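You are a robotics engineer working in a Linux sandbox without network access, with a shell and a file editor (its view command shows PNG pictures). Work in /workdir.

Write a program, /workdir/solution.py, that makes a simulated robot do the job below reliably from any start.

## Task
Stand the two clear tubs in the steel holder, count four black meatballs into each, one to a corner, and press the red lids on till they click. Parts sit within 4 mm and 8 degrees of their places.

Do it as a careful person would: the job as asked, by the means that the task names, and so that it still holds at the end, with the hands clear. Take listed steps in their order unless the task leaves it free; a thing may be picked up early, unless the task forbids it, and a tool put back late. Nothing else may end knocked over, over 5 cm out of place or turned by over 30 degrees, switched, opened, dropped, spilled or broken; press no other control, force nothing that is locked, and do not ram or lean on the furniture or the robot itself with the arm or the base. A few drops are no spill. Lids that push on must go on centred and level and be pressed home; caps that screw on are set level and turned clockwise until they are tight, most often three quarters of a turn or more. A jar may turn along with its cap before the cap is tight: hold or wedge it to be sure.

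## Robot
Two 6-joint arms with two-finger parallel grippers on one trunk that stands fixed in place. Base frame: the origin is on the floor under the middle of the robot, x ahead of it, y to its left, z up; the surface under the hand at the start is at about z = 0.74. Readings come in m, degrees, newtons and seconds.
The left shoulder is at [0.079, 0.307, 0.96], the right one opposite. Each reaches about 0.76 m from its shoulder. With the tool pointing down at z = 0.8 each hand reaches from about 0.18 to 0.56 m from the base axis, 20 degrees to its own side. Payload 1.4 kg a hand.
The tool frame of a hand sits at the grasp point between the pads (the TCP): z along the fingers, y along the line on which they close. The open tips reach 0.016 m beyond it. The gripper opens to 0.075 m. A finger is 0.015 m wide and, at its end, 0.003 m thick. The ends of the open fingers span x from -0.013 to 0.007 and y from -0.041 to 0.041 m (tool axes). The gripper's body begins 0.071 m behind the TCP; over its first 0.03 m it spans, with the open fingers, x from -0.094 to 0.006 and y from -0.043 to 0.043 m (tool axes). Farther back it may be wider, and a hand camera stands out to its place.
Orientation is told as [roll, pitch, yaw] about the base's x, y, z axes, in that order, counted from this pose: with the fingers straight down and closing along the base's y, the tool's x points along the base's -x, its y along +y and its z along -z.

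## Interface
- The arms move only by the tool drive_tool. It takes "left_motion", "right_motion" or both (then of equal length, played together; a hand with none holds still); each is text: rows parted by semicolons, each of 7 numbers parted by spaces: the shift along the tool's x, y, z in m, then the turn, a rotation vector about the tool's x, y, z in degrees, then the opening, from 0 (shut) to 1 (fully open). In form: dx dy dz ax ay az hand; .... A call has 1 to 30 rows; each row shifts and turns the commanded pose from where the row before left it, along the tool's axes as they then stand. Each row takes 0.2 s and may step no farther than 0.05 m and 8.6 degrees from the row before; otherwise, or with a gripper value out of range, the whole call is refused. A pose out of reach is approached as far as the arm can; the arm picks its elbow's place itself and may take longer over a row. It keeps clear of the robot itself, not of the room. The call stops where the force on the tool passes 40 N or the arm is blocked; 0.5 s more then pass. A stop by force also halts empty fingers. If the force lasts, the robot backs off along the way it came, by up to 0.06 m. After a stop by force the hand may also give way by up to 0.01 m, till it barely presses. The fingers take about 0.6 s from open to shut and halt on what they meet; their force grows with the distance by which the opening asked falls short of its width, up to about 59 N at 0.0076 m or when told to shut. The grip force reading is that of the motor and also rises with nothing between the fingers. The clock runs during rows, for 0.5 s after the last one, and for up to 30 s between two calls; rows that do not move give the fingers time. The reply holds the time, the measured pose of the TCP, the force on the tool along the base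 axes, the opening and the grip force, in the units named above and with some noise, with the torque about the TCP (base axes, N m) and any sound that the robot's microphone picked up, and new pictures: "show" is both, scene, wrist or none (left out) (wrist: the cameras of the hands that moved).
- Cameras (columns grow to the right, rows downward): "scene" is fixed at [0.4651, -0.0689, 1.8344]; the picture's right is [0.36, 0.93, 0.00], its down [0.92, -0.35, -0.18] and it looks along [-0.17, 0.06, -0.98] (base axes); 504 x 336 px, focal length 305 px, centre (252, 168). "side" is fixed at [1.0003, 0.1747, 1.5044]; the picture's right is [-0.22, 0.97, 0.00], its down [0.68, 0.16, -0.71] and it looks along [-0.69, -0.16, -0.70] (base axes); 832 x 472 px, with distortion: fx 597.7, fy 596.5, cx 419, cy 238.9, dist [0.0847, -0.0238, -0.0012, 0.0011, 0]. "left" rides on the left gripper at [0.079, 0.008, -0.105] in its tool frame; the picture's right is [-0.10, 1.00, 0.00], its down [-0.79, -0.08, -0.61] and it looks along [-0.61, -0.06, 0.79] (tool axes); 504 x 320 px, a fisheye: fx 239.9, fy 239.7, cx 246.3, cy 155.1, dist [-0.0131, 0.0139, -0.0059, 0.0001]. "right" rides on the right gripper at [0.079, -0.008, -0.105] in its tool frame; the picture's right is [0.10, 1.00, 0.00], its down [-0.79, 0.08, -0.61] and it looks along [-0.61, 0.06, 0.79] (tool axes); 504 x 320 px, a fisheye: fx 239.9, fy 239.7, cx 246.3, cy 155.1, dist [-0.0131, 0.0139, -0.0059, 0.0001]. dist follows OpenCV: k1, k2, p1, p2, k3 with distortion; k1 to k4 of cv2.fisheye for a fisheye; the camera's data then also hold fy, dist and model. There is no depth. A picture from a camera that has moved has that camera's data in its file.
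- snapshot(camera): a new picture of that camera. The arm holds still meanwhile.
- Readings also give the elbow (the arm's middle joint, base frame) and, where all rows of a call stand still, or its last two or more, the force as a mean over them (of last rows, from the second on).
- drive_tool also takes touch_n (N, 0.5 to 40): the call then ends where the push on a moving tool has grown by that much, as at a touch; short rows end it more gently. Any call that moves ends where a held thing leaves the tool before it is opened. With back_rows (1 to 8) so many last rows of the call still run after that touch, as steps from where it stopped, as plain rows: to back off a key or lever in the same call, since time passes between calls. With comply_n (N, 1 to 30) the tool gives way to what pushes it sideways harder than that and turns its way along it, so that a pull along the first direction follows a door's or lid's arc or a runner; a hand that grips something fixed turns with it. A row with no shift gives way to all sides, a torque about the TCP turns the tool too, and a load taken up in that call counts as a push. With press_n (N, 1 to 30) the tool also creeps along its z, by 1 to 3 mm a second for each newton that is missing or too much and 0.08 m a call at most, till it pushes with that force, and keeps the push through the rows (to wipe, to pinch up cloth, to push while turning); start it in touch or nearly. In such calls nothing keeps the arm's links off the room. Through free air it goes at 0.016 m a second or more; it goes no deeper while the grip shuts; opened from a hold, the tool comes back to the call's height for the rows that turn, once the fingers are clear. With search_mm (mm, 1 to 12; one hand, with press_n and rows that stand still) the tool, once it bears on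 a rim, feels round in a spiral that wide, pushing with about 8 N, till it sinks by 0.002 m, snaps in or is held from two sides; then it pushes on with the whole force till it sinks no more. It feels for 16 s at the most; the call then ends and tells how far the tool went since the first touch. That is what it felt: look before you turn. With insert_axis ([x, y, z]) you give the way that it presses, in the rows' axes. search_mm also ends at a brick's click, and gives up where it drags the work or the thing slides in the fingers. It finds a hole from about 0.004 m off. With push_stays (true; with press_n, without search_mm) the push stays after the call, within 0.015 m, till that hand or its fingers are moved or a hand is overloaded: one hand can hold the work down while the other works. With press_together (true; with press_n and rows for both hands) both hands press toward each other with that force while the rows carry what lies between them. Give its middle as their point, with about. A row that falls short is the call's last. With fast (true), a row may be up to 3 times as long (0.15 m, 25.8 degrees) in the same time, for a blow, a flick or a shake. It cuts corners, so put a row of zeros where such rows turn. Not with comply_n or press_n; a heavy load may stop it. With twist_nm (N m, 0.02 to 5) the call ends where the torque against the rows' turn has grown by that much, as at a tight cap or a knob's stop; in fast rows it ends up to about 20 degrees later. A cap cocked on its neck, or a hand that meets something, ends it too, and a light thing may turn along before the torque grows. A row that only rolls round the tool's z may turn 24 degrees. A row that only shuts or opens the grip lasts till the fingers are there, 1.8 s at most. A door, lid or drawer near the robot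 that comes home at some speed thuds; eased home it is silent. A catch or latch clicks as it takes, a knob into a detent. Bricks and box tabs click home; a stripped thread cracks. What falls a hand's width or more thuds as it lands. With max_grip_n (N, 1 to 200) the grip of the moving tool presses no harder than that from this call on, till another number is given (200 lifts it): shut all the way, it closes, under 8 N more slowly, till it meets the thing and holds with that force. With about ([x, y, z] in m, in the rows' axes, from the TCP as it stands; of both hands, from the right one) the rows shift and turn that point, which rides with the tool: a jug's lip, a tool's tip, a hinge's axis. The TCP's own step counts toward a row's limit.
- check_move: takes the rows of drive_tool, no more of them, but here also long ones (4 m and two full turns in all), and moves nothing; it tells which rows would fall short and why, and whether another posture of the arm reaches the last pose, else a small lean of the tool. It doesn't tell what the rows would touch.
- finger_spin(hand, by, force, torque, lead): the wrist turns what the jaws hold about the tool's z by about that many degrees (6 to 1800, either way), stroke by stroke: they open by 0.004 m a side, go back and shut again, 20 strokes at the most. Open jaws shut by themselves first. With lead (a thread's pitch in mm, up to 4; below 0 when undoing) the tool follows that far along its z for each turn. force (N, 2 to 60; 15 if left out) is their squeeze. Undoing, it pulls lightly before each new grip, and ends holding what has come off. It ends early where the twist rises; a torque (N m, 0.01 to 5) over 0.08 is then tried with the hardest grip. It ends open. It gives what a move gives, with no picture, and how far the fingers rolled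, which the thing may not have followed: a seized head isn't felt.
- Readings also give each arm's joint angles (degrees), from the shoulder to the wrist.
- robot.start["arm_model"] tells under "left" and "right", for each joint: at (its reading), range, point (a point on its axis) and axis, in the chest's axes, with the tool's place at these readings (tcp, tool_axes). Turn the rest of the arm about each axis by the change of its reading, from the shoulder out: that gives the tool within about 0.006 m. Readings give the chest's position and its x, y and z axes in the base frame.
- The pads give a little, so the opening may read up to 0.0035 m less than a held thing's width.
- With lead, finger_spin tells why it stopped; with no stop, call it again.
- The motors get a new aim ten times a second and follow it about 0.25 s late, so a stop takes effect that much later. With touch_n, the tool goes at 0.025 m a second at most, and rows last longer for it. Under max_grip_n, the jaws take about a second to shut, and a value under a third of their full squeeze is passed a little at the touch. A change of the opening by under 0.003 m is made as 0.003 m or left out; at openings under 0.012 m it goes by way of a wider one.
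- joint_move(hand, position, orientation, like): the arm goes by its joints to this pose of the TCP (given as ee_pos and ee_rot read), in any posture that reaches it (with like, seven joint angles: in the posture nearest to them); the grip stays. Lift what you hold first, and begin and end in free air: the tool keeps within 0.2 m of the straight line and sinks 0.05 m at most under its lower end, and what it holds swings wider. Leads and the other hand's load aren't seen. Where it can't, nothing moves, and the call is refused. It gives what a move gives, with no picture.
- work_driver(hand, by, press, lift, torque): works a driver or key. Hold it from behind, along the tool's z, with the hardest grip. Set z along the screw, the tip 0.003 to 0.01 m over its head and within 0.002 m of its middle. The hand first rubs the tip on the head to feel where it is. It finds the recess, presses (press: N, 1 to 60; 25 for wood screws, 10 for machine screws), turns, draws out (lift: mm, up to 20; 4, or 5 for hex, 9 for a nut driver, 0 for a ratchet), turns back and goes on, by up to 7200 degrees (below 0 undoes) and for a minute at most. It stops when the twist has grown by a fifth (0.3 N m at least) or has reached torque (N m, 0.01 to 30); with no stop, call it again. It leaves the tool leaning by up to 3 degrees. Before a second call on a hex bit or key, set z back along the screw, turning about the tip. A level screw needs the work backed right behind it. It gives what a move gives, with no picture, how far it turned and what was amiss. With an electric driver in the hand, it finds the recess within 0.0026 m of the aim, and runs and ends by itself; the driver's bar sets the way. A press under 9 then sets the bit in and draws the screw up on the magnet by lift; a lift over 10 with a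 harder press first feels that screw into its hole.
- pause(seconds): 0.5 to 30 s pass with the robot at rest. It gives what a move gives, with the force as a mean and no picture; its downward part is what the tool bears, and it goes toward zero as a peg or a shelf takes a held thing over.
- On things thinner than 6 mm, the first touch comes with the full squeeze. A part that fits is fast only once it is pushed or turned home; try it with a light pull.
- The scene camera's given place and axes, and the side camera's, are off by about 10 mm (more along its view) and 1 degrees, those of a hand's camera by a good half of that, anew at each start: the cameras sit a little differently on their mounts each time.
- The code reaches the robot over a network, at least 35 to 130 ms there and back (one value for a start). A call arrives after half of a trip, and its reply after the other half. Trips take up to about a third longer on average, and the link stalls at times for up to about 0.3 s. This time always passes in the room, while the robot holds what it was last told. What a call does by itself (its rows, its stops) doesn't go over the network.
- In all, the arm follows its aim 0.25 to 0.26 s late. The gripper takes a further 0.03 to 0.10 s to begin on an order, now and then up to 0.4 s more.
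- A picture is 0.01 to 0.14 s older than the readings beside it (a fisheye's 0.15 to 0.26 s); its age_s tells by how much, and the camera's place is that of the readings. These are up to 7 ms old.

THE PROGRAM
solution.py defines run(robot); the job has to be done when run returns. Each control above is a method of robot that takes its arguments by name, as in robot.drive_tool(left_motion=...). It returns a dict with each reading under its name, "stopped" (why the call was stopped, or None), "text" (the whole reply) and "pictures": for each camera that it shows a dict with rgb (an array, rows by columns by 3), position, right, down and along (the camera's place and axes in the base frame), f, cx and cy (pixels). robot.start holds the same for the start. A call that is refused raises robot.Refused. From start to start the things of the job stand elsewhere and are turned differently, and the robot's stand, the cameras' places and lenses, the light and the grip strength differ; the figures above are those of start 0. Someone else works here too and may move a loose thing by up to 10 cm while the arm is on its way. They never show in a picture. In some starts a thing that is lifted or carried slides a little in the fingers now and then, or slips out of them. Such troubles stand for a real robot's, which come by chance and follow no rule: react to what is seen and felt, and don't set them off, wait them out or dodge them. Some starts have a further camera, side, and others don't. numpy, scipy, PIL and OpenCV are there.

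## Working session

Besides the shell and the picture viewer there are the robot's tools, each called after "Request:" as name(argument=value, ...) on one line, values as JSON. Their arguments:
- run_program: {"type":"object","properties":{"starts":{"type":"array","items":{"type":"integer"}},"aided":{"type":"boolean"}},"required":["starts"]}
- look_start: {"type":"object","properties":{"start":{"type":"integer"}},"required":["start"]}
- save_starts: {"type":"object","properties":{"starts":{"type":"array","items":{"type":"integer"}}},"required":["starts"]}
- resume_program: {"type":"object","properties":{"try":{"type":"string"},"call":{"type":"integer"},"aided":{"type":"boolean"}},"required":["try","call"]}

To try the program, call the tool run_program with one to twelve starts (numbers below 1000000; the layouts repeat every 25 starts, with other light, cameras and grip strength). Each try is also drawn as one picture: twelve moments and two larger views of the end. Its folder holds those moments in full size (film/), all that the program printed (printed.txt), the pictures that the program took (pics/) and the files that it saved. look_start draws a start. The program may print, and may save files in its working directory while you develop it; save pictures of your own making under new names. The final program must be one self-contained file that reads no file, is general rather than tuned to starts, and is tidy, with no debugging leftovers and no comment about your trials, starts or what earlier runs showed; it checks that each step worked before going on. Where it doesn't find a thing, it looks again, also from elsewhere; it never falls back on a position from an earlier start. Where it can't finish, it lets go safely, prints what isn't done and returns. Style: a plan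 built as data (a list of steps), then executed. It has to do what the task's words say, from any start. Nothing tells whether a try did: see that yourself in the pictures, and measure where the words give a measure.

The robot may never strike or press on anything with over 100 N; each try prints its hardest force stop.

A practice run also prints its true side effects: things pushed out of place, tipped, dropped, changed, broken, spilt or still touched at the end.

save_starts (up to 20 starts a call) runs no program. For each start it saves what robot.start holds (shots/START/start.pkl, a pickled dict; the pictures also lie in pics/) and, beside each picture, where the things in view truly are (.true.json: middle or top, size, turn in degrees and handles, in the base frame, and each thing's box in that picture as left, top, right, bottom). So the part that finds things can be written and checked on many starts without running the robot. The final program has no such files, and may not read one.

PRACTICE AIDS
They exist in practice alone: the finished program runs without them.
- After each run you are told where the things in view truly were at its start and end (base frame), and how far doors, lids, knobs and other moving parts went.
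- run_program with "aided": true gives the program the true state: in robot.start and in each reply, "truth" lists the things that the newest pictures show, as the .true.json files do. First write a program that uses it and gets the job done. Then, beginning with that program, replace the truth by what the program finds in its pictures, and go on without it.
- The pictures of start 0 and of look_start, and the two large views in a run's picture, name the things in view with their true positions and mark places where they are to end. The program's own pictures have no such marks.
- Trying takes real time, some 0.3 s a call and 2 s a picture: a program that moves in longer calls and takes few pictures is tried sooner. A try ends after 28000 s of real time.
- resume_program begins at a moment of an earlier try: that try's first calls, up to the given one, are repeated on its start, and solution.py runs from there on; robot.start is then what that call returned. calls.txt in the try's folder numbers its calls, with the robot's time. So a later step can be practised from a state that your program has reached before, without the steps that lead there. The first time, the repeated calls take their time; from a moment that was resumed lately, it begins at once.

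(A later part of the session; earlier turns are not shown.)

Request:
run_program(starts=[126,138,102,103], aided=true)

```text
start 126: the program ran to its end; ended at 775 s after 295 calls; force stops 0; side effects: none; picture: runs/012_start126/film.png
truly, at the start (base frame, m): portion tub middle [0.425, 0.148, 0.766], turned 128.0 degrees; boiled meatball middle [0.558, -0.053, 0.764], turned -100.0 degrees; boiled meatball middle [0.68, -0.108, 0.753], turned -132.0 degrees; boiled meatball middle [0.495, -0.134, 0.764], turned -97.0 degrees; boiled meatball middle [0.459, -0.17, 0.764], turned -42.0 degrees; portion tub middle [0.308, 0.003, 0.767], turned -135.0 degrees; boiled meatball middle [0.619, -0.179, 0.753], turned -147.0 degrees; boiled meatball middle [0.394, -0.264, 0.763], turned 3.0 degrees; boiled meatball middle [0.528, -0.168, 0.764], turned -167.0 degrees; boiled meatball middle [0.494, -0.201, 0.764], turned -33.0 degrees; tub lid middle [0.257, -0.104, 0.762], turned -135.0 degrees; tub lid middle [0.349, -0.196, 0.762], turned -135.0 degrees; tub holder middle [0.429, -0.047, 0.759], turned -135.0 degrees; grey work board middle [0.407, -0.081, 0.753], turned -135.0 degrees; red t-shirt middle [0.632, 0.148, 0.784], its own corners (two of the hem, then the upper outer ends) [[0.572, 0.076, 0.743], [0.626, 0.169, 0.742], [0.667, 0.0, 0.752], [0.541, 0.141, 0.741]], the middle of its top edge [0.733, 0.203, 0.745], 12% lying open
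truly, at the end (base frame, m): portion tub middle [0.4, -0.088, 0.775], turned 45.0 degrees; boiled meatball middle [0.403, -0.108, 0.772], turned -176.0 degrees; boiled meatball middle [0.401, -0.068, 0.773], turned -119.0 degrees; boiled meatball middle [0.47, 0.001, 0.773], turned -66.0 degrees; boiled meatball middle [0.422, -0.088, 0.773], turned -28.0 degrees; portion tub middle [0.471, -0.021, 0.775], turned -135.0 degrees; boiled meatball middle [0.38, -0.09, 0.773], turned -127.0 degrees; boiled meatball middle [0.468, -0.042, 0.773], turned 18.0 degrees; boiled meatball middle [0.491, -0.023, 0.773], turned -137.0 degrees; boiled meatball middle [0.448, -0.022, 0.773], turned 15.0 degrees; tub lid middle [0.4, -0.088, 0.798], turned -135.0 degrees; tub lid middle [0.471, -0.021, 0.798], turned -45.0 degrees
put ball 4 into tub 2: the ball slipped out
put ball 4 into tub 2: the ball slipped out
put ball 4 into tub 2: the ball slipped out
put ball 4 into tub 2: the ball is not where it was seen
press the lid onto tub 2: the lid did not click
press the lid onto tub 2: the lid did not click
press the lid onto tub 2: the lid did not click

start 138: the program ran to its end; ended at 769 s after 432 calls; force stops 1, the hardest at 40 N; side effects: none; picture: runs/012_start138/film.png
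truly, at the start (base frame, m): portion tub middle [0.491, 0.117, 0.767], turned -135.0 degrees; boiled meatball middle [0.662, -0.119, 0.764], turned -7.0 degrees; boiled meatball middle [0.595, 0.108, 0.763], turned -16.0 degrees; boiled meatball middle [0.484, -0.142, 0.763], turned -46.0 degrees; boiled meatball middle [0.645, 0.109, 0.753], turned -144.0 degrees; portion tub middle [0.427, 0.032, 0.767], turned 32.0 degrees; boiled meatball middle [0.431, -0.104, 0.763], turned -129.0 degrees; boiled meatball middle [0.605, -0.073, 0.764], turned 124.0 degrees; boiled meatball middle [0.574, -0.139, 0.764], turned 1.0 degrees; boiled meatball middle [0.575, 0.172, 0.752], turned 96.0 degrees; tub lid middle [0.363, -0.069, 0.762], turned -135.0 degrees; tub lid middle [0.521, -0.221, 0.762], turned 1.0 degrees; tub holder middle [0.535, -0.012, 0.759], turned -135.0 degrees; grey work board middle [0.513, -0.046, 0.753], turned -135.0 degrees
truly, at the end (base frame, m): portion tub middle [0.538, -0.071, 0.785], turned -140.0 degrees; boiled meatball middle [0.662, -0.119, 0.764], turned -7.0 degrees; boiled meatball middle [0.595, 0.108, 0.763], turned -16.0 degrees; boiled meatball middle [0.54, -0.046, 0.783], turned -26.0 degrees; boiled meatball middle [0.645, 0.109, 0.753], turned -144.0 degrees; portion tub middle [0.427, 0.032, 0.767], turned 32.0 degrees; boiled meatball middle [0.518, -0.065, 0.783], turned -48.0 degrees; boiled meatball middle [0.605, -0.073, 0.764], turned 124.0 degrees; boiled meatball middle [0.56, -0.068, 0.783], turned 16.0 degrees; boiled meatball middle [0.537, -0.087, 0.782], turned 125.0 degrees; tub lid middle [0.363, -0.069, 0.762], turned -135.0 degrees; tub lid middle [0.525, -0.219, 0.762], turned 0.0 degrees
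stand tub 1 in the holder: the tub caught on the holder
stand tub 1 in the holder: the tub caught on the holder
stand tub 1 in the holder: the right arm stopped in row 4 (right hand): the force on the t
stand tub 1 in the holder: the hand does not settle on its place
stand tub 1 in the holder: a pose on the way is out of reach
stand tub 1 in the holder: a pose on the way is out of reach
stand tub 1 in the holder: a pose on the way is out of reach
put ball 4 into tub 2: the ball is not where it was seen
press the lid onto tub 2: the hand does not settle on its place
press the lid onto tub 2: the hand does not settle on its place
press the lid onto tub 2: the hand does not settle on its place
press the lid onto tub 2: the hand does not settle on its place
press the lid onto tub 2: the hand does not settle on its place
press the lid onto tub 2: the hand does not settle on its place
press the lid onto tub 2: the hand does not settle on its place
not done: stand tub 1 in the holder
not done: put ball 1 into tub 1
not done: put ball 2 into tub 1
not done: put ball 3 into tub 1
not done: put ball 4 into tub 1
not done: press the lid onto tub 1
not done: press the lid onto tub 2

start 102: the program ran to its end; ended at 762 s after 349 calls; force stops 0; side effects: none; picture: runs/012_start102/film.png
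truly, at the start (base frame, m): portion tub middle [0.431, 0.109, 0.767], turned -141.0 degrees; boiled meatball middle [0.569, -0.066, 0.764], turned -20.0 degrees; boiled meatball middle [0.445, -0.264, 0.763], turned -174.0 degrees; boiled meatball middle [0.495, -0.134, 0.764], turned -97.0 degrees; boiled meatball middle [0.459, -0.17, 0.764], turned -42.0 degrees; portion tub middle [0.289, 0.033, 0.767], turned 158.0 degrees; boiled meatball middle [0.623, -0.095, 0.764], turned -103.0 degrees; boiled meatball middle [0.563, -0.131, 0.764], turned 78.0 degrees; boiled meatball middle [0.528, -0.168, 0.764], turned -167.0 degrees; boiled meatball middle [0.494, -0.201, 0.764], turned -33.0 degrees; tub lid middle [0.257, -0.104, 0.762], turned -135.0 degrees; tub lid middle [0.349, -0.196, 0.762], turned -135.0 degrees; tub holder middle [0.429, -0.047, 0.759], turned -135.0 degrees; grey work board middle [0.407, -0.081, 0.753], turned -135.0 degrees; red t-shirt middle [0.632, 0.148, 0.784], its own corners (two of the hem, then the upper outer ends) [[0.572, 0.076, 0.743], [0.626, 0.169, 0.742], [0.667, 0.0, 0.752], [0.541, 0.141, 0.741]], the middle of its top edge [0.733, 0.203, 0.745], 12% lying open
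truly, at the end (base frame, m): portion tub middle [0.401, -0.087, 0.775], turned -137.0 degrees; boiled meatball middle [0.399, -0.067, 0.773], turned -7.0 degrees; boiled meatball middle [0.465, -0.039, 0.773], turned -131.0 degrees; boiled meatball middle [0.49, -0.019, 0.773], turned -141.0 degrees; boiled meatball middle [0.424, -0.088, 0.773], turned -40.0 degrees; portion tub middle [0.467, -0.019, 0.775], turned -135.0 degrees; boiled meatball middle [0.401, -0.109, 0.773], turned -103.0 degrees; boiled meatball middle [0.38, -0.087, 0.773], turned 88.0 degrees; boiled meatball middle [0.448, -0.018, 0.773], turned -141.0 degrees; boiled meatball middle [0.468, 0.001, 0.773], turned -47.0 degrees; tub lid middle [0.257, -0.104, 0.762], turned -135.0 degrees; tub lid middle [0.345, -0.199, 0.762], turned -136.0 degrees
put ball 4 into tub 2: the ball slipped out
put ball 4 into tub 2: the ball slipped out
press the lid onto tub 1: the lid did not click
press the lid onto tub 1: the lid did not click
press the lid onto tub 1: the lid did not click
press the lid onto tub 1: the lid did not click
press the lid onto tub 1: the lid did not click
press the lid onto tub 1: the lid did not click
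press the lid onto tub 1: the lid did not click
press the lid onto tub 2: the lid did not click
press the lid onto tub 2: the lid did not click
press the lid onto tub 2: the lid did not click
press the lid onto tub 2: the lid did not click
press the lid onto tub 2: the lid did not click
press the lid onto tub 2: the lid did not click
press the lid onto tub 2: the lid did not click
not done: press the lid onto tub 1
not done: press the lid onto tub 2

start 103: the program ran to its end; ended at 7 s after 14 calls; force stops 0; side effects: none; picture: runs/012_start103/film.png
truly, at the start (base frame, m): portion tub middle [0.411, -0.043, 0.767], turned -124.0 degrees; boiled meatball middle [0.569, -0.208, 0.764], turned -20.0 degrees; boiled meatball middle [0.582, -0.088, 0.751], turned -64.0 degrees; boiled meatball middle [0.495, -0.276, 0.764], turned -97.0 degrees; boiled meatball middle [0.459, -0.311, 0.764], turned -42.0 degrees; portion tub middle [0.317, -0.109, 0.767], turned 47.0 degrees; boiled meatball middle [0.285, -0.315, 0.763], turned 41.0 degrees; boiled meatball middle [0.525, -0.044, 0.753], turned -37.0 degrees; boiled meatball middle [0.415, -0.425, 0.763], turned -49.0 degrees; boiled meatball middle [0.493, -0.343, 0.764], turned -33.0 degrees; tub lid middle [0.257, -0.245, 0.762], turned -135.0 degrees; tub lid middle [0.358, -0.35, 0.762], turned -129.0 degrees; grey work board middle [0.407, -0.223, 0.753], turned -135.0 degrees; tub holder middle [0.429, -0.189, 0.759], turned -135.0 degrees; red t-shirt middle [0.632, 0.006, 0.784], its own corners (two of the hem, then the upper outer ends) [[0.572, -0.066, 0.744], [0.626, 0.027, 0.742], [0.667, -0.142, 0.752], [0.541, 0.0, 0.741]], the middle of its top edge [0.733,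 0.062, 0.745], 12% lying open
truly, at the end (base frame, m): portion tub middle [0.411, -0.043, 0.767], turned -124.0 degrees; boiled meatball middle [0.569, -0.208, 0.764], turned -20.0 degrees; boiled meatball middle [0.582, -0.088, 0.751], turned -64.0 degrees; boiled meatball middle [0.495, -0.276, 0.764], turned -97.0 degrees; boiled meatball middle [0.459, -0.311, 0.764], turned -42.0 degrees; portion tub middle [0.317, -0.109, 0.767], turned 47.0 degrees; boiled meatball middle [0.285, -0.315, 0.763], turned 41.0 degrees; boiled meatball middle [0.525, -0.044, 0.753], turned -37.0 degrees; boiled meatball middle [0.415, -0.425, 0.763], turned -49.0 degrees; boiled meatball middle [0.493, -0.343, 0.764], turned -33.0 degrees; tub lid middle [0.257, -0.245, 0.762], turned -135.0 degrees; tub lid middle [0.358, -0.35, 0.762], turned -129.0 degrees; grey work board middle [0.407, -0.223, 0.753], turned -135.0 degrees; tub holder middle [0.429, -0.189, 0.759], turned -135.0 degrees; red t-shirt middle [0.632, 0.006, 0.784], its own corners (two of the hem, then the upper outer ends) [[0.572, -0.066, 0.744], [0.626, 0.027, 0.742], [0.667, -0.142, 0.752], [0.541, 0.0, 0.741]], the middle of its top edge [0.733, 0.062, 0.745], 12% lying open
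find the things: 1.001333 is not a number from 0 to 1
find the things: 1.001333 is not a number from 0 to 1
find the things: 1.001333 is not a number from 0 to 1
find the things: 1.001333 is not a number from 0 to 1
find the things: 1.001333 is not a number from 0 to 1
find the things: 1.001333 is not a number from 0 to 1
find the things: 1.001333 is not a number from 0 to 1
not done: find the things
not done: stand tub 1 in the holder
not done: stand tub 2 in the holder
not done: put ball 1 into tub 1
not done: put ball 2 into tub 1
not done: put ball 3 into tub 1
not done: put ball 4 into tub 1
not done: put ball 1 into tub 2
not done: put ball 2 into tub 2
not done: put ball 3 into tub 2
not done: put ball 4 into tub 2
not done: press the lid onto tub 1
not done: press the lid onto tub 2
```

```bash
cd /workdir; cat src/10_geometry.py src/20_sizes.py src/60_arm.py
```

```text
import itertools
from collections import namedtuple

import cv2
import numpy as np
from scipy import ndimage
from scipy.spatial.transform import Rotation

DEG = np.pi / 180
UP = np.array([0.0, 0.0, 1.0])
TOOL_DOWN = np.diag([-1.0, 1.0, -1.0])


# ---------------------------------------------------------------- rigid motions

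def pose(rot=None, at=(0, 0, 0)):
    out = np.eye(4)
    if rot is not None:
        out[:3, :3] = rot
    out[:3, 3] = at
    return out


def turn(vector):
    return cv2.Rodrigues(np.asarray(vector, float))[0]


def turn_of(rot):
    return Rotation.from_matrix(rot).as_rotvec()


def flat(x, y, z, yaw=0.0):
    return pose(turn([0, 0, yaw]), (x, y, z))


def inverse(t):
    return pose(t[:3, :3].T, -t[:3, :3].T @ t[:3, 3])


def apply(t, points):
    return np.asarray(points, float) @ t[:3, :3].T + t[:3, 3]


def nudge(six):
    """The small motion [shift, rotation vector] as a pose."""
    return pose(turn(six[3:]), six[:3])


def six_of(t):
    return np.r_[t[:3, 3], turn_of(t[:3, :3])]


def carry_over(t):
    """Maps a small motion given in the axes of frame t to the same motion in the outer frame."""
    rot = t[:3, :3]
    return np.block([[rot, np.cross(t[:3, 3], rot.T).T], [np.zeros((3, 3)), rot]])


def tolerance(shift, rise, tilt, yaw):
    """The sizes of a small motion, given in metres and degrees."""
    return np.array([shift, shift, rise, tilt * DEG, tilt * DEG, yaw * DEG])


def spread(shift, rise, tilt, yaw):
    """The covariance of a small motion of about these sizes."""
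    return np.diag(tolerance(shift, rise, tilt, yaw) ** 2)


def yaw_of(t):
    return np.arctan2(t[1, 0], t[0, 0])


def tilt_of(t):
    return np.arccos(np.clip(t[2, 2], -1, 1))


def wrap(angle, period=2 * np.pi):
    return (angle + period / 2) % period - period / 2


def unit(v):
    return v / (np.linalg.norm(v, axis=-1, keepdims=True) + 1e-12)


def proper(axes):
    """The rotation whose columns are nearest to the three given axes."""
    u, _, vt = np.linalg.svd(np.array(axes, float).T)
    return u @ vt


def square(cx, cy, half_x, half_y, z):
    return np.array([[cx + sx * half_x, cy + sy * half_y, z] for sx, sy in ((1, -1), (1, 1), (-1, 1), (-1, -1))])


# ---------------------------------------------------------------- sizes of the things, in metres
# The station frame lies on the board under the middle of the holder as it is first seen: x along the holder,
# y from its label to the tray. Rectangles are given as middle x, y and half sizes.

TABLE_HEIGHT = 0.74
BOARD_THICKNESS = 0.010
BOARD = (0.0405, 0.0075, 0.170, 0.190)
TRAY = (-0.0104, 0.1335, 0.1135, 0.0576)
TRAY_RIM, TRAY_WALL, TRAY_FLOOR = 0.0163, 0.007, 0.001
PLATE = (0.0, 0.0, 0.095, 0.0525)
PLATE_TOP = 0.0076
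LABEL = (0.0, -0.0423, 0.0451, 0.0075)
POCKETS = ((-0.0485, 0.0082), (0.0485, 0.0082))
POCKET_OUTER, POCKET_INNER, POCKET_RIM = 0.038, 0.036, 0.018
WORK_RANGE = 0.36                               # how far from the middle of the board things are looked for

# A tub's and a lid's frame lies in the middle of its underside, a ball's in its centre.
TUB_HALF, TUB_HEIGHT, TUB_WALL, TUB_RIB = 0.0338, 0.0336, 0.0016, 0.0038
LID_HALF, LID_PLATE, LID_HEIGHT, LID_SKIRT, KNOB_RADIUS = 0.036, 0.0088, 0.0247, 0.007, 0.011
BALL_RADIUS, BALL_REST = 0.0137, 0.013
CORNERS = tuple((sx * 0.016, sy * 0.016) for sx, sy in ((-1, 1), (1, -1), (-1, -1), (1, 1)))

# A finger's outline in tool axes, y counted outward from its pad: front edge from the tip up, then the back edge.
FINGER_FRONT = np.array([[6.0, 2.3, 16.0], [6.1, 7.3, -12.0], [6.0, 23.6, -50.9], [6.0, 25.5, -64.0]]) / 1000
FINGER_BACK = np.array([[-5.6, 0.0, 16.0], [-56.2, 2.3, -42.5]]) / 1000
RACK = np.array([[7.6, -33.0, -64.6], [8.1, -11.5, -64.7]]) / 1000
FULL_OPENING = 0.075
SHELF = (0.05, 0.0, 0.125, 0.43), 0.81, 0.872   # the beam that carries the arms, in the base frame


# ---------------------------------------------------------------- the arms

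JOINTS = [0, 1, 3, 4, 5, 6]                     # the third of the seven readings is a dummy
ROW_SHIFT, ROW_TURN, MOST_ROWS = 0.048, 8.3 * DEG, 30
PLAY = 0.2 * DEG                                # half the slack between a motor and its link
# A joint trails its command by its droop and its friction, and creeps no finer than in steps of its slip.
DROOP = np.radians([0, -0.32, -0.2, -0.05, 0, 0])
FRICTION = np.radians([0.33, 1.53, 1.03, 1.12, 0.88, 0.85])
FRICTION_BY_LOAD = np.radians([0, 0.11, 0.15, 0, 0, 0])
SLIP = np.radians([0.22, 0.5, 0.45, 0.35, 0.25, 0.35])
STIFFNESS = np.array([80.0, 80, 80, 10, 10, 10])    # N m a radian


class Chain:
    """The nominal kinematics of an arm, in the base frame, for many sets of joint angles at once."""

    def __init__(self, model, chest):
        self.zero = np.radians(model["at"])[JOINTS]
        self.low, self.high = np.radians(model["range"])[JOINTS].T
        self.points = apply(chest, model["point"])[JOINTS]
        self.axes = unit(np.array(model["axis"])[JOINTS] @ chest[:3, :3].T)
        self.tool = chest @ pose(proper(model["tool_axes"]), model["tcp"])
        upper, fore = unit(np.diff(self.points[1:4], axis=0))
        self.low[2] = max(self.low[2], self.zero[2] - np.arccos(upper @ fore) + 8 * DEG)    # never quite stretched

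    def forward(self, angles):
        """Tool poses, Jacobians (shift of the TCP, turn) and points on the joint axes."""
        change = np.atleast_2d(angles) - self.zero
        link = np.tile(np.eye(4), (len(change), 1, 1))
        axes, points = np.zeros((2, len(change), 6, 3))
        for j, (axis, point) in enumerate(zip(self.axes, self.points)):
            axes[:, j], points[:, j] = link[:, :3, :3] @ axis, link[:, :3, :3] @ point + link[:, :3, 3]
            skew, angle = np.cross(np.eye(3), axis), change[:, j, None, None]
            step = np.tile(np.eye(4), (len(change), 1, 1))
            step[:, :3, :3] += np.sin(angle) * skew + (1 - np.cos(angle)) * (skew @ skew)
            step[:, :3, 3] = point - step[:, :3, :3] @ point
            link = link @ step
        tools = link @ self.tool
        slopes = np.concatenate([np.cross(axes, tools[:, None, :3, 3] - points), axes], 2).transpose(0, 2, 1)
        return tools, slopes, points

    def seed(self, goals):
        """Joint angles near those that reach the goals with the elbow up."""
        wrist = goals[:, :3, 3] - 0.045 * goals[:, :3, 0] - 0.17 * goals[:, :3, 2] - self.points[0]
        bearing = np.arctan2(wrist[:, 1], wrist[:, 0])
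        angles = np.tile(np.radians([0.0, 40, 75, 55, 90, 0]), (len(goals), 1))
        angles[:, 0] = bearing * self.axes[0, 2]
        tools, slopes, _ = self.forward(angles)
        lacking = np.cross(tools[:, :3, 1], goals[:, :3, 1])
        angles[:, 5] = np.arctan2((lacking * slopes[:, 3:, 5]).sum(1), (tools[:, :3, 1] * goals[:, :3, 1]).sum(1))
        return angles

    def solve(self, goals, angles=None):
        """Joint angles for the goals, and whether each is met."""
        angles = self.seed(goals) if angles is None else np.tile(angles, (len(goals), 1))
        for _ in range(25):
            tools, slopes, _ = self.forward(angles)
            error = np.c_[goals[:, :3, 3] - tools[:, :3, 3],
                          Rotation.from_matrix(goals[:, :3, :3] @ tools[:, :3, :3].transpose(0, 2, 1)).as_rotvec()]
            if np.abs(error).max() < 2e-6:
                break
            back = slopes.transpose(0, 2, 1)
            step = np.linalg.solve(back @ slopes + 2e-5 * np.eye(6), back @ error[..., None])[..., 0]
            angles = angles + step / np.maximum(1, np.abs(step).max(1, keepdims=True) / 0.35)
            angles[:, 2] = np.maximum(angles[:, 2], self.low[2])
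        return angles, np.abs(error).max(1) < 1e-3

    def weight_torques(self, angles):
        """Roughly what the arm's own weight loads each joint with, in N m."""
        tools, slopes, points = self.forward(angles)
        masses = ((1, points[:, 1:3].mean(1), 14.0), (2, points[:, 2:4].mean(1), 10.0), (3, points[:, 4], 5.0),
                  (5, (tools @ [-0.04, 0, -0.11, 1])[:, :3], 9.0))
        torques = np.zeros((len(tools), 6))
        for last, centre, weight in masses:
            moment = np.cross(centre[:, None] - points, -weight * UP)
            torques[:, :last + 1] += (moment * slopes[:, 3:].transpose(0, 2, 1)).sum(-1)[:, :last + 1]
        return torques - [0, 9.0, 4.8, 0.4, 0, 0]


class Arm:
    """One arm. It learns from its camera where it truly is, and leads its joints against their friction.

    Poses are those of the real fingers, in the station frame. The learnt errors are, for each joint, an offset,
    a share of slack and a give under weight, and last a shift and turn of the station itself.
    """

    def __init__(self, robot, hand):
        self.robot, self.hand = robot, hand
        start = robot.start
        self.chain = Chain(start["arm_model"][hand], pose(proper(start["chest axes"]), start["chest position"]))
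        self.station, self.local = np.eye(4), np.eye(4)
        self.errors = np.r_[np.zeros(6), -PLAY * np.array([1, 0.2, 0, 1, 1, 1]), np.zeros(10)]
        self.error_doubt = np.diag(np.square(np.r_[
            np.array([1.2, 2, 2, 2.5, 1.5, 3.5]) * DEG, np.full(6, 0.07 * DEG),
            np.array([0, 0.12, 0.25, 0.8, 1.5, 0]) * DEG, 0.018, 0.018, 0.004, 1.5 * DEG]))
        self.slack, self.droop, self.more_friction = np.zeros(6), DROOP, np.zeros(6)
        self.clicked, self.stopped, self.synced = False, None, False
        self.read(start)
        self.command = self.angles
        self.grip = self.opening / FULL_OPENING
        self.mount = inverse(self.told) @ View(start["pictures"][hand]).told
        self.held, self.hold, self.ready = None, None, False

    def read(self, reply):
        self.reply = reply
        rot = Rotation.from_euler("xyz", reply[self.hand + "_ee_rot"], degrees=True).as_matrix() @ TOOL_DOWN
        self.told = pose(rot, reply[self.hand + "_ee_pos"])
        coarse = np.radians(reply[self.hand + "_joint angles"])[JOINTS]
        tools, slopes, _ = self.chain.forward(coarse)
        slope = slopes[0, :3]
        gain = slope.T @ np.linalg.inv(slope @ slope.T + 0.01 * np.eye(3))
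        self.angles = coarse + gain @ (self.told[:3, 3] - tools[0, :3, 3])
        self.opening = reply[self.hand + "_gripper_width"]
        self.force = self.station[:3, :3].T @ reply[self.hand + "_wrist_force"]
        self.clicked |= any(sound in str(reply.get("heard")) for sound in ("click", "snap"))

    # ---- where the hand truly is

    def frame(self):
        """The base frame as seen from the station."""
        return self.local @ flat(*self.errors[18:]) @ inverse(self.station)

    def bend(self, angles, slack):
        """How far the links stand from their motors' readings."""
        return self.errors[:6] + self.errors[6:12] * slack + self.errors[12:18] * self.chain.weight_torques(angles)[0]

    def links(self):
        return self.angles + self.bend(self.angles, self.slack)

    def tools(self, links):
        return self.frame() @ self.chain.forward(links)[0]

    @property
    def pose(self):
        return self.tools(self.links())[0]

    def slopes(self):
        """How each joint shifts and turns the TCP, along the station's axes."""
        return np.kron(np.eye(2), self.frame()[:3, :3]) @ self.chain.forward(self.links())[1][0]

    def reach(self, goals, near=None):
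        """Link angles for the goals, and how far each stays inside the joints' ranges (below 0: out of reach)."""
        links, met = self.chain.solve(inverse(self.frame()) @ np.array(goals).reshape(-1, 4, 4), near)
        motors = links - self.errors[:6]
        room = np.minimum(motors - self.chain.low, self.chain.high - motors).min(1)
        return links, np.where(met, room, -1.0)

    def spheres(self, links, opening, load=()):
        """Centres and radii of spheres that enclose the hand, its load and the forearm, in each of these postures."""
        tools, _, points = self.chain.forward(links)
        hand = np.array([*hand_spheres(opening, self.mount[:3, 3]), *load])
        forearm = np.linspace(points[:, 2], points[:, 3], 6, axis=1)
        centres = np.concatenate([hand[:, :3] @ tools[:, :3, :3].transpose(0, 2, 1) + tools[:, None, :3, 3],
                                  forearm, points[:, 4:5]], 1)
        return apply(self.frame(), centres), np.r_[hand[:, 3], np.full(7, 0.05)]

    def view(self):
        """What the hand's camera shows now, placed by the arm's readings."""
        if self.hand not in self.reply.get("pictures", ()):
            self.send([], 1, show="wrist")
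        view = View(self.reply["pictures"][self.hand])
        view.free = gripper_mask(view, self.mount, self.opening)
        self.local = np.eye(4)
        joints = carry_over(pose(None, self.pose[:3, 3]))
        stray = joints @ spread(0.0011, 0.0009, 0.28, 0.22) @ joints.T
        joints = joints @ self.slopes()
        self.error_slopes = np.c_[joints, joints * self.slack, joints * self.chain.weight_torques(self.angles),
                                  np.eye(6)[:, [0, 1, 2, 5]]]
        view.pose = self.pose @ self.mount
        view.doubt = self.error_slopes @ self.error_doubt @ self.error_slopes.T + stray
        return view

    def learn_place(self, view, fit):
        """Corrects the newest view, and what is known of the arm, by a fit of the station's edges."""
        info, wrong = fit.info / 2, six_of(inverse(view.pose @ fit.pose))
        gain = self.error_doubt @ self.error_slopes.T @ np.linalg.solve(np.eye(6) + info @ view.doubt, info)
        self.errors = self.errors + gain @ wrong
        self.error_doubt = self.error_doubt - gain @ self.error_slopes @ self.error_doubt
        view.pose, view.doubt = inverse(fit.pose), 2 * fit.doubt
        self.local = view.pose @ inverse(self.pose @ self.mount)

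    def find_mount(self):
        """Finds how the camera really sits on the hand from the outline of the fingers at two openings."""
        seen, to_tool = inverse(self.mount), carry_over(self.mount)
        doubt = to_tool @ spread(0.004, 0.0075, 0.4, 0.4) @ to_tool.T
        info, pull, found = np.linalg.inv(doubt), np.zeros(6), 0
        for opening in (0.03, FULL_OPENING):
            self.set_fingers(opening, show="wrist")
            view = self.view()
            fit = fit_edges(view, lambda eye: gripper_edges(self.hand, self.opening), seen, doubt, mask=view.lens)
            if fit.support > 0.6:
                info, pull, found = info + fit.info, pull + fit.pull, found + 1
        if found == 2:
            self.mount = inverse(seen @ nudge(np.linalg.solve(info, pull)))
        return found == 2

    # ---- moving

    def friction(self, angles):
        return FRICTION + self.more_friction + FRICTION_BY_LOAD * self.chain.weight_torques(angles)[0]

    def sync(self):
        """The robot never tells its commanded pose: makes it a known one, that in which the arm stands without strain."""
        self.command = np.clip(self.angles + self.droop, self.chain.low, self.chain.high)
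        tool = self.chain.forward(self.command)[0][0]
        angles = Rotation.from_matrix(tool[:3, :3] @ TOOL_DOWN.T).as_euler("xyz", degrees=True)
        try:
            self.read(self.robot.joint_move(hand=self.hand, position=tool[:3, 3].tolist(), orientation=angles.tolist(),
                                            like=np.insert(self.command / DEG, 2, 0).tolist()))
            self.synced = True
        except self.robot.Refused:
            self.synced = False

    def send(self, commands, still=0, **options):
        """Drives through the commanded joint angles, then stands for some rows; tells why it stopped, if it did."""
        commands = np.clip(np.reshape(commands, (-1, 6)), self.chain.low - 2 * DEG, self.chain.high)
        rows, tools = [], self.chain.forward([self.command, *commands])[0]
        for before, after in zip(tools, tools[1:]):
            step = six_of(inverse(before) @ after)
            parts = int(max(np.linalg.norm(step[:3]) / ROW_SHIFT, np.linalg.norm(step[3:]) / ROW_TURN)) + 1
            for k in range(parts):
                rows.append(np.r_[turn(-step[3:] * k / parts) @ step[:3], step[3:] / DEG] / parts)
        rows += [np.zeros(6)] * still
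        for first in range(0, len(rows), MOST_ROWS):
            text = "; ".join(" ".join(f"{v:.6f}" for v in (*row, self.grip)) for row in rows[first:first + MOST_ROWS])
            now = {key: value for key, value in options.items() if key != "show" or first + MOST_ROWS >= len(rows)}
            self.read(self.robot.drive_tool(**{self.hand + "_motion": text}, **now))
            self.stopped = self.reply["stopped"] or ("fell short" if "out of reach" in self.reply["text"] else None)
            if self.stopped:
                break
        if len(commands):
            self.command = commands[-1]
        if self.stopped or "press_n" in options or len(commands) and not self.synced:
            self.sync()
        return self.stopped

    def follow(self, path, free=True, show=False):
        """Takes the links through the given angles, one set a row. Moves through free air teach it the friction."""
        start, friction = self.angles, self.friction(self.angles)
        heading = np.clip((self.command - start - self.droop) / friction, -0.75, 0.75)
        last, slack, commands, run = self.links(), self.slack, [], np.zeros(6)
        for links in path:
            moving = np.abs(links - last) > 0.03 * DEG
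            way = np.where(moving, np.sign(links - last), heading)
            run = np.where(way * heading > 0, run, 0) + np.abs(links - last) * moving
            slack, last = np.where(moving, way, slack), np.where(moving, links, last)
            if not commands and np.abs(way - heading).max() > 0.5:
                commands.append(start + self.droop + 0.85 * friction * way)
            heading = way
            commands.append(last - self.bend(last, slack) + self.droop + self.friction(last) * way)
        stuck = (run > 0) & (np.abs(commands[-1] - self.command) < 0.15 * DEG) & (heading * (self.command - start - self.droop) > friction)
        commands[-1] = np.where(stuck, self.command + 0.15 * DEG * heading, commands[-1])
        stopped = self.send(commands, 2 if show else 1, **({"show": "wrist"} if show else {}))
        self.slack = np.where(run > 1.0 * DEG, slack, np.clip(self.slack + (self.angles - start) / PLAY, -1, 1))
        if free and not stopped and np.linalg.norm(self.force) < 9:
            self.learn_lag(heading, run > 0, np.abs(self.angles - start) > SLIP)
        return stopped

    def learn_lag(self, heading, driven, moved):
        """A joint that has just moved trails its command by its droop and friction; learns both from what is left over."""
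        extra = self.command - self.angles - self.droop - self.friction(self.angles) * heading
        extra = np.clip(extra, -2 * SLIP, 2 * SLIP) * (driven & (moved | (extra * heading > 1.5 * SLIP)))
        self.droop = np.clip(self.droop + 0.15 * extra, DROOP - 0.6 * DEG, DROOP + 0.6 * DEG)
        self.more_friction = np.clip(self.more_friction + 0.08 * extra * heading, -0.25 * FRICTION, 0.25 * FRICTION)

    def lifted(self, links, height):
        """A posture with the hand this much higher: straight up where the arm reaches, else swung up from the shoulder."""
        higher, room = self.reach(pose(None, height * UP) @ self.tools(links), links)
        if room[0] > 6 * DEG:
            return higher[0]
        return links + np.eye(6)[1] * height / self.chain.forward(links)[1][0, 2, 1]

    def line(self, start, goal, speed):
        """Link angles, one set a row, that take the hand straight from the posture start toward the goal, as far as it reaches."""
        origin = self.tools(start)[0]
        shift, rotation = goal[:3, 3] - origin[:3, 3], turn_of(goal[:3, :3] @ origin[:3, :3].T)
        shares = eased(max(np.linalg.norm(shift) / speed, np.linalg.norm(rotation) / (25 * DEG)))
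        links, room = self.reach([pose(turn(s * rotation) @ origin[:3, :3], origin[:3, 3] + s * shift) for s in shares], start)
        count = np.cumprod(room > -1.5 * DEG).sum()
        return links[:count] if count else start[None]

    def arc(self, start, end):
        """Link angles, one set a row, that take all joints evenly from one posture to another."""
        tools = self.tools(np.linspace(start, end, 9))
        steps = np.array([six_of(inverse(a) @ b) for a, b in zip(tools, tools[1:])])
        shift, rotation = np.linalg.norm(steps.reshape(-1, 2, 3), axis=2).sum(0)
        return start + np.outer(eased(max(shift / 0.18, rotation / (36 * DEG))), end - start)

    def glide(self, goal, speed=0.08, **options):
        return self.follow(self.line(self.links(), goal, speed), **options)

    def miss(self, goal):
        """The shift and turn that would bring the hand to the goal, along the station's axes."""
        now = self.pose
        return np.r_[goal[:3, 3] - now[:3, 3], turn_of(goal[:3, :3] @ now[:3, :3].T)]

    def trim(self, goal, within, tries=7):
        """Brings the hand within the six tolerances of the goal, stirring as few joints as will do; tells whether it is."""
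        for left in range(tries, -1, -1):
            miss, slopes = self.miss(goal) / within, self.slopes() / within[:, None]
            if np.abs(miss).max() < 1 or not left:
                break
            choices = []
            for chosen in np.array(list(itertools.product((0, 1), repeat=6)))[1:]:
                part = slopes * chosen
                step = np.linalg.solve(part.T @ part + np.eye(6) * (0.3 / DEG) ** 2, part.T @ miss)
                least = SLIP - np.abs(self.errors[6:12] * (np.sign(step) - self.slack))
                step = np.sign(step) * np.maximum(np.abs(step), np.maximum(least, 0.05 * DEG)) * chosen
                choices.append((np.sum((miss - slopes @ step) ** 2) + np.sum((0.42 * SLIP * part) ** 2), step))
            step = min(choices, key=lambda choice: choice[0])[1]
            rows = 1 + int(np.abs(step).max() / (1.2 * DEG))
            if self.follow(np.linspace(self.links(), self.links() + step, rows + 1)[1:]):
                return False
        return np.abs(miss).max() < 1

    def push(self, goal, force, rows=4):
        """Aims the soft joints so far past the goal that the hand, once held up there, pushes with this force."""
        links = self.reach(goal, self.links())[0][0]
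        torques = self.slopes()[:3].T @ force
        aim = links - self.bend(links, self.slack) + self.droop + torques / STIFFNESS + self.friction(links) * np.tanh(torques / STIFFNESS / FRICTION)
        return self.send(np.linspace(self.command, aim, rows + 1)[1:], 2)

    def press(self, force):
        """Lets the robot itself bear straight down with this force for a while."""
        return self.send([], 15, press_n=force, insert_axis=(-self.told[2, :3]).tolist())

    def relax(self):
        """Takes all strain off the joints, so that the hand neither pushes nor springs when it lets go."""
        return self.send(np.linspace(self.command, self.angles + self.droop, 3)[1:])

    def set_fingers(self, opening, force=200, **options):
        self.grip = float(np.clip(opening / FULL_OPENING, 0, 1))
        self.send([], 2, max_grip_n=force, **options)


def eased(seconds):
    """The share of a move that is done after each row, gentle at its start and at its end."""
    rows = int(seconds / 0.2 + 1.8)
    speeds = np.minimum(1, np.minimum((np.arange(rows) + 1) / 1.5, (rows - np.arange(rows)) / 2.5))
    return np.cumsum(speeds) / speeds.sum()
```

```bash
cd /workdir; cat dev/xlog.py; ls runs/012_start102; wc runs/012_*/notes.txt
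```

```text
import pickle, traceback, time, builtins
LOG=[]; LOOKS=[]; OUT=open('notes.txt','w')
U=np.array([1e3,1e3,1e3,57.3,57.3,57.3])
np.set_printoptions(precision=1,suppress=True,linewidth=250)
def note(*a): builtins.print('[%d]'%(len(LOG)-1),*a,file=OUT,flush=True)
def print(*a): note('PRINT',*a); builtins.print(*[str(x)[:90] for x in a])
NAMES={'tub':'portion','lid':'lid','ball':'ball'}
class Rec:
    def __init__(s,r): s.seen={}; s._r=r; s.start=r.start; s.Refused=r.Refused; s.truth=[]; s.F=None; LOG.append(('start',{},r.start)); s.see(r.start)
    def see(s,r):
        if r.get('truth'):
            s.watch(r['truth'])
            s.truth=r['truth']; h=[t for t in s.truth if 'holder' in t['name']]
            if h and s.F is None:
                k=np.round((np.array(h[0]['centre'][:2])-[.4293,-.0472])/.035355); s.F=flat(*(np.array([.4293,-.0472])+k*.035355),.75,-135*DEG)
    def watch(s,T):
        old=s.seen
        for t in T:
            if 'holder' in t['name'] or 'shirt' in t['name'] or 'board' in t['name']:
                o=old.get(t['name']); c=np.array(t['centre'])
                if o is None or np.abs(o-c).max()>.0025:
                    old[t['name']]=c
                    if o is not None: note('MOVED',t['name'],(c-o)*1e3,t.get('yaw'))
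    def local(s): return [(t['name'],apply(inverse(s.F),t['centre']),t.get('yaw',0)+135,t.get('tilt',0)) for t in s.truth] if s.F is not None else []
    def err(s,kind,where):
        c=apply(where,[0,0,{'tub':.0168,'lid':.0123,'ball':0}[kind]]); T=[t for t in s.local() if NAMES[kind] in t[0]]
        if not T: return ''
        t=min(T,key=lambda t:np.linalg.norm(t[1]-c))
        return 'err %s'%((c-t[1])*1e3)+('' if kind=='ball' else ' yaw %.1f tilt %.1f/%d'%(wrap(yaw_of(where)/DEG-t[2],90),tilt_of(where)/DEG,t[3]))
    def __getattr__(s,n):
        def f(**k):
            r=getattr(s._r,n)(**k); LOG.append((n,k,r)); s.see(r)
            extra=[l for l in r.get('text','').split('\n') if l and not l.startswith(('left_','right_','clock','chest','stops so far','left joints','right joints','taken'))]
            if extra or r.get('stopped'): note('   >>',r.get('stopped'),extra)
            return r
        return f
def after(cls,name,fn):
    old=getattr(cls,name)
    def new(self,*a,**k):
        n=len(LOG); out=old(self,*a,**k); fn(self,out,len(LOG)-n,*a,**k); return out
    setattr(cls,name,new)
def before(cls,name,fn):
    old=getattr(cls,name)
    def new(self,*a,**k): fn(self,*a,**k); return old(self,*a,**k)
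    setattr(cls,name,new)
def mm(p): return (np.asarray(p)[:3,3]*1e3).round().astype(int).tolist()
R=None; LAST={}
def _look(w,view,n,arm,*a):
    f=LAST.get('fit')
    note('look',arm.hand[0],'%.2f/%d'%(f.support,f.count) if f else 'UNPLACED','local',six_of(inverse(arm.pose)@inverse(arm.local)@arm.pose)*U,('held '+R.err(arm.held.kind,arm.pose@arm.hold)+' in %s'%(six_of(arm.hold)[:3]*1e3)) if arm.held else '')
    LOOKS.append(dict(call=len(LOG)-1,hand=arm.hand,pose=view.pose,doubt=view.doubt,placed=view.placed,mount=arm.mount,opening=arm.opening,held=arm.held and arm.held.kind,hold=arm.hold,truth=R.local(),holder=w.bench.holder,tool=arm.pose,tubs=[p.tub and p.tub.pose for p in w.bench.pockets],things=[(t.kind,t.pose,t.score) for t in w.bench.things()]))
after(Worker,'look',_look)
after(Bench,'register',lambda b,out,n,view:LAST.update(fit=out))
after(Bench,'refresh',lambda b,out,n,view,target,span,kinds:note('  shown',['%s %.2f %s'%(t.kind,t.score,R.err(t.kind,t.pose)) if t is target else '%s%s'%(t.kind,mm(t.pose)[:2]) for t in out]))
after(Bench,'take_stock',lambda b,out,n,*a:note('stock',['%s%s%.2f'%(t.kind,mm(t.pose)[:2],t.score) for t in b.loose]))
after(Worker,'trim',lambda w,out,n,arm,goal,*a:note('  trim',n,out,arm.miss(goal)*U))
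after(Worker,'glide',lambda w,out,n,arm,goal,*a,**k:note('  glide',arm.miss(goal)*U,'F',arm.force))
after(Worker,'travel',lambda w,out,n,arm,end,**k:note('  travel',n,mm(arm.pose),(end-arm.links())/DEG))
def _grasp(w,g,n,things,arms,target):
    if g:
        t=g.thing.pose@g.hold; note('grasp',g.arm.hand,g.thing.kind,mm(g.thing.pose),'cost %.1f open %d lean %d yaw %d'%(g.cost,g.opening*1e3,np.arccos(-t[2,2])/DEG,np.arctan2(t[1,1],t[0,1])/DEG))
    else: note('no grasp',len(things))
after(Worker,'best_grasp',_grasp)
after(Arm,'set_fingers',lambda a,out,n,opening,*x,**k:note('  fingers %.1f -> %.1f %.1fN'%(opening*1e3,a.opening*1e3,a.reply[a.hand+'_grasp_force'])))
after(Arm,'find_mount',lambda a,out,n:note('mount',out))
after(Arm,'push',lambda a,out,n,goal,force,*x:note('  push',force,'miss',a.miss(goal)*U,'F',a.force))
after(Worker,'inspect',lambda w,out,n,arm,p:note('inspect',p.tub and R.err('tub',p.tub.pose),{k:(v*1e3).round(1).tolist() for k,v in enumerate(p.balls.values())},p.tub and [((t[1]-p.tub.pose[:3,3])*1e3).round().astype(int).tolist() for t in R.local() if 'ball' in t[0] and np.linalg.norm(t[1][:2]-p.tub.pose[:2,3])<.045]))
before(Worker,'do',lambda w,step:note('=====',step.text,'cpu %d'%time.process_time()))
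after(Arm,'press',lambda a,out,n,force:note('  press',force,out,'F',a.force))
_run=run
def run(robot):
    global R
    R=Rec(robot)
    try: _run(R)
    except Exception: note(traceback.format_exc()); raise
    finally: pickle.dump((LOG,LOOKS),open('log.pkl','wb'))
calls.txt
film
film.png
log.pkl
notes.txt
pics
printed.txt
solution.py
  518  7212 36002 runs/012_start102/notes.txt
   33   352  1504 runs/012_start103/notes.txt
  480  6382 32137 runs/012_start126/notes.txt
  338  5048 25123 runs/012_start138/notes.txt
 1369 18994 94766 total
```

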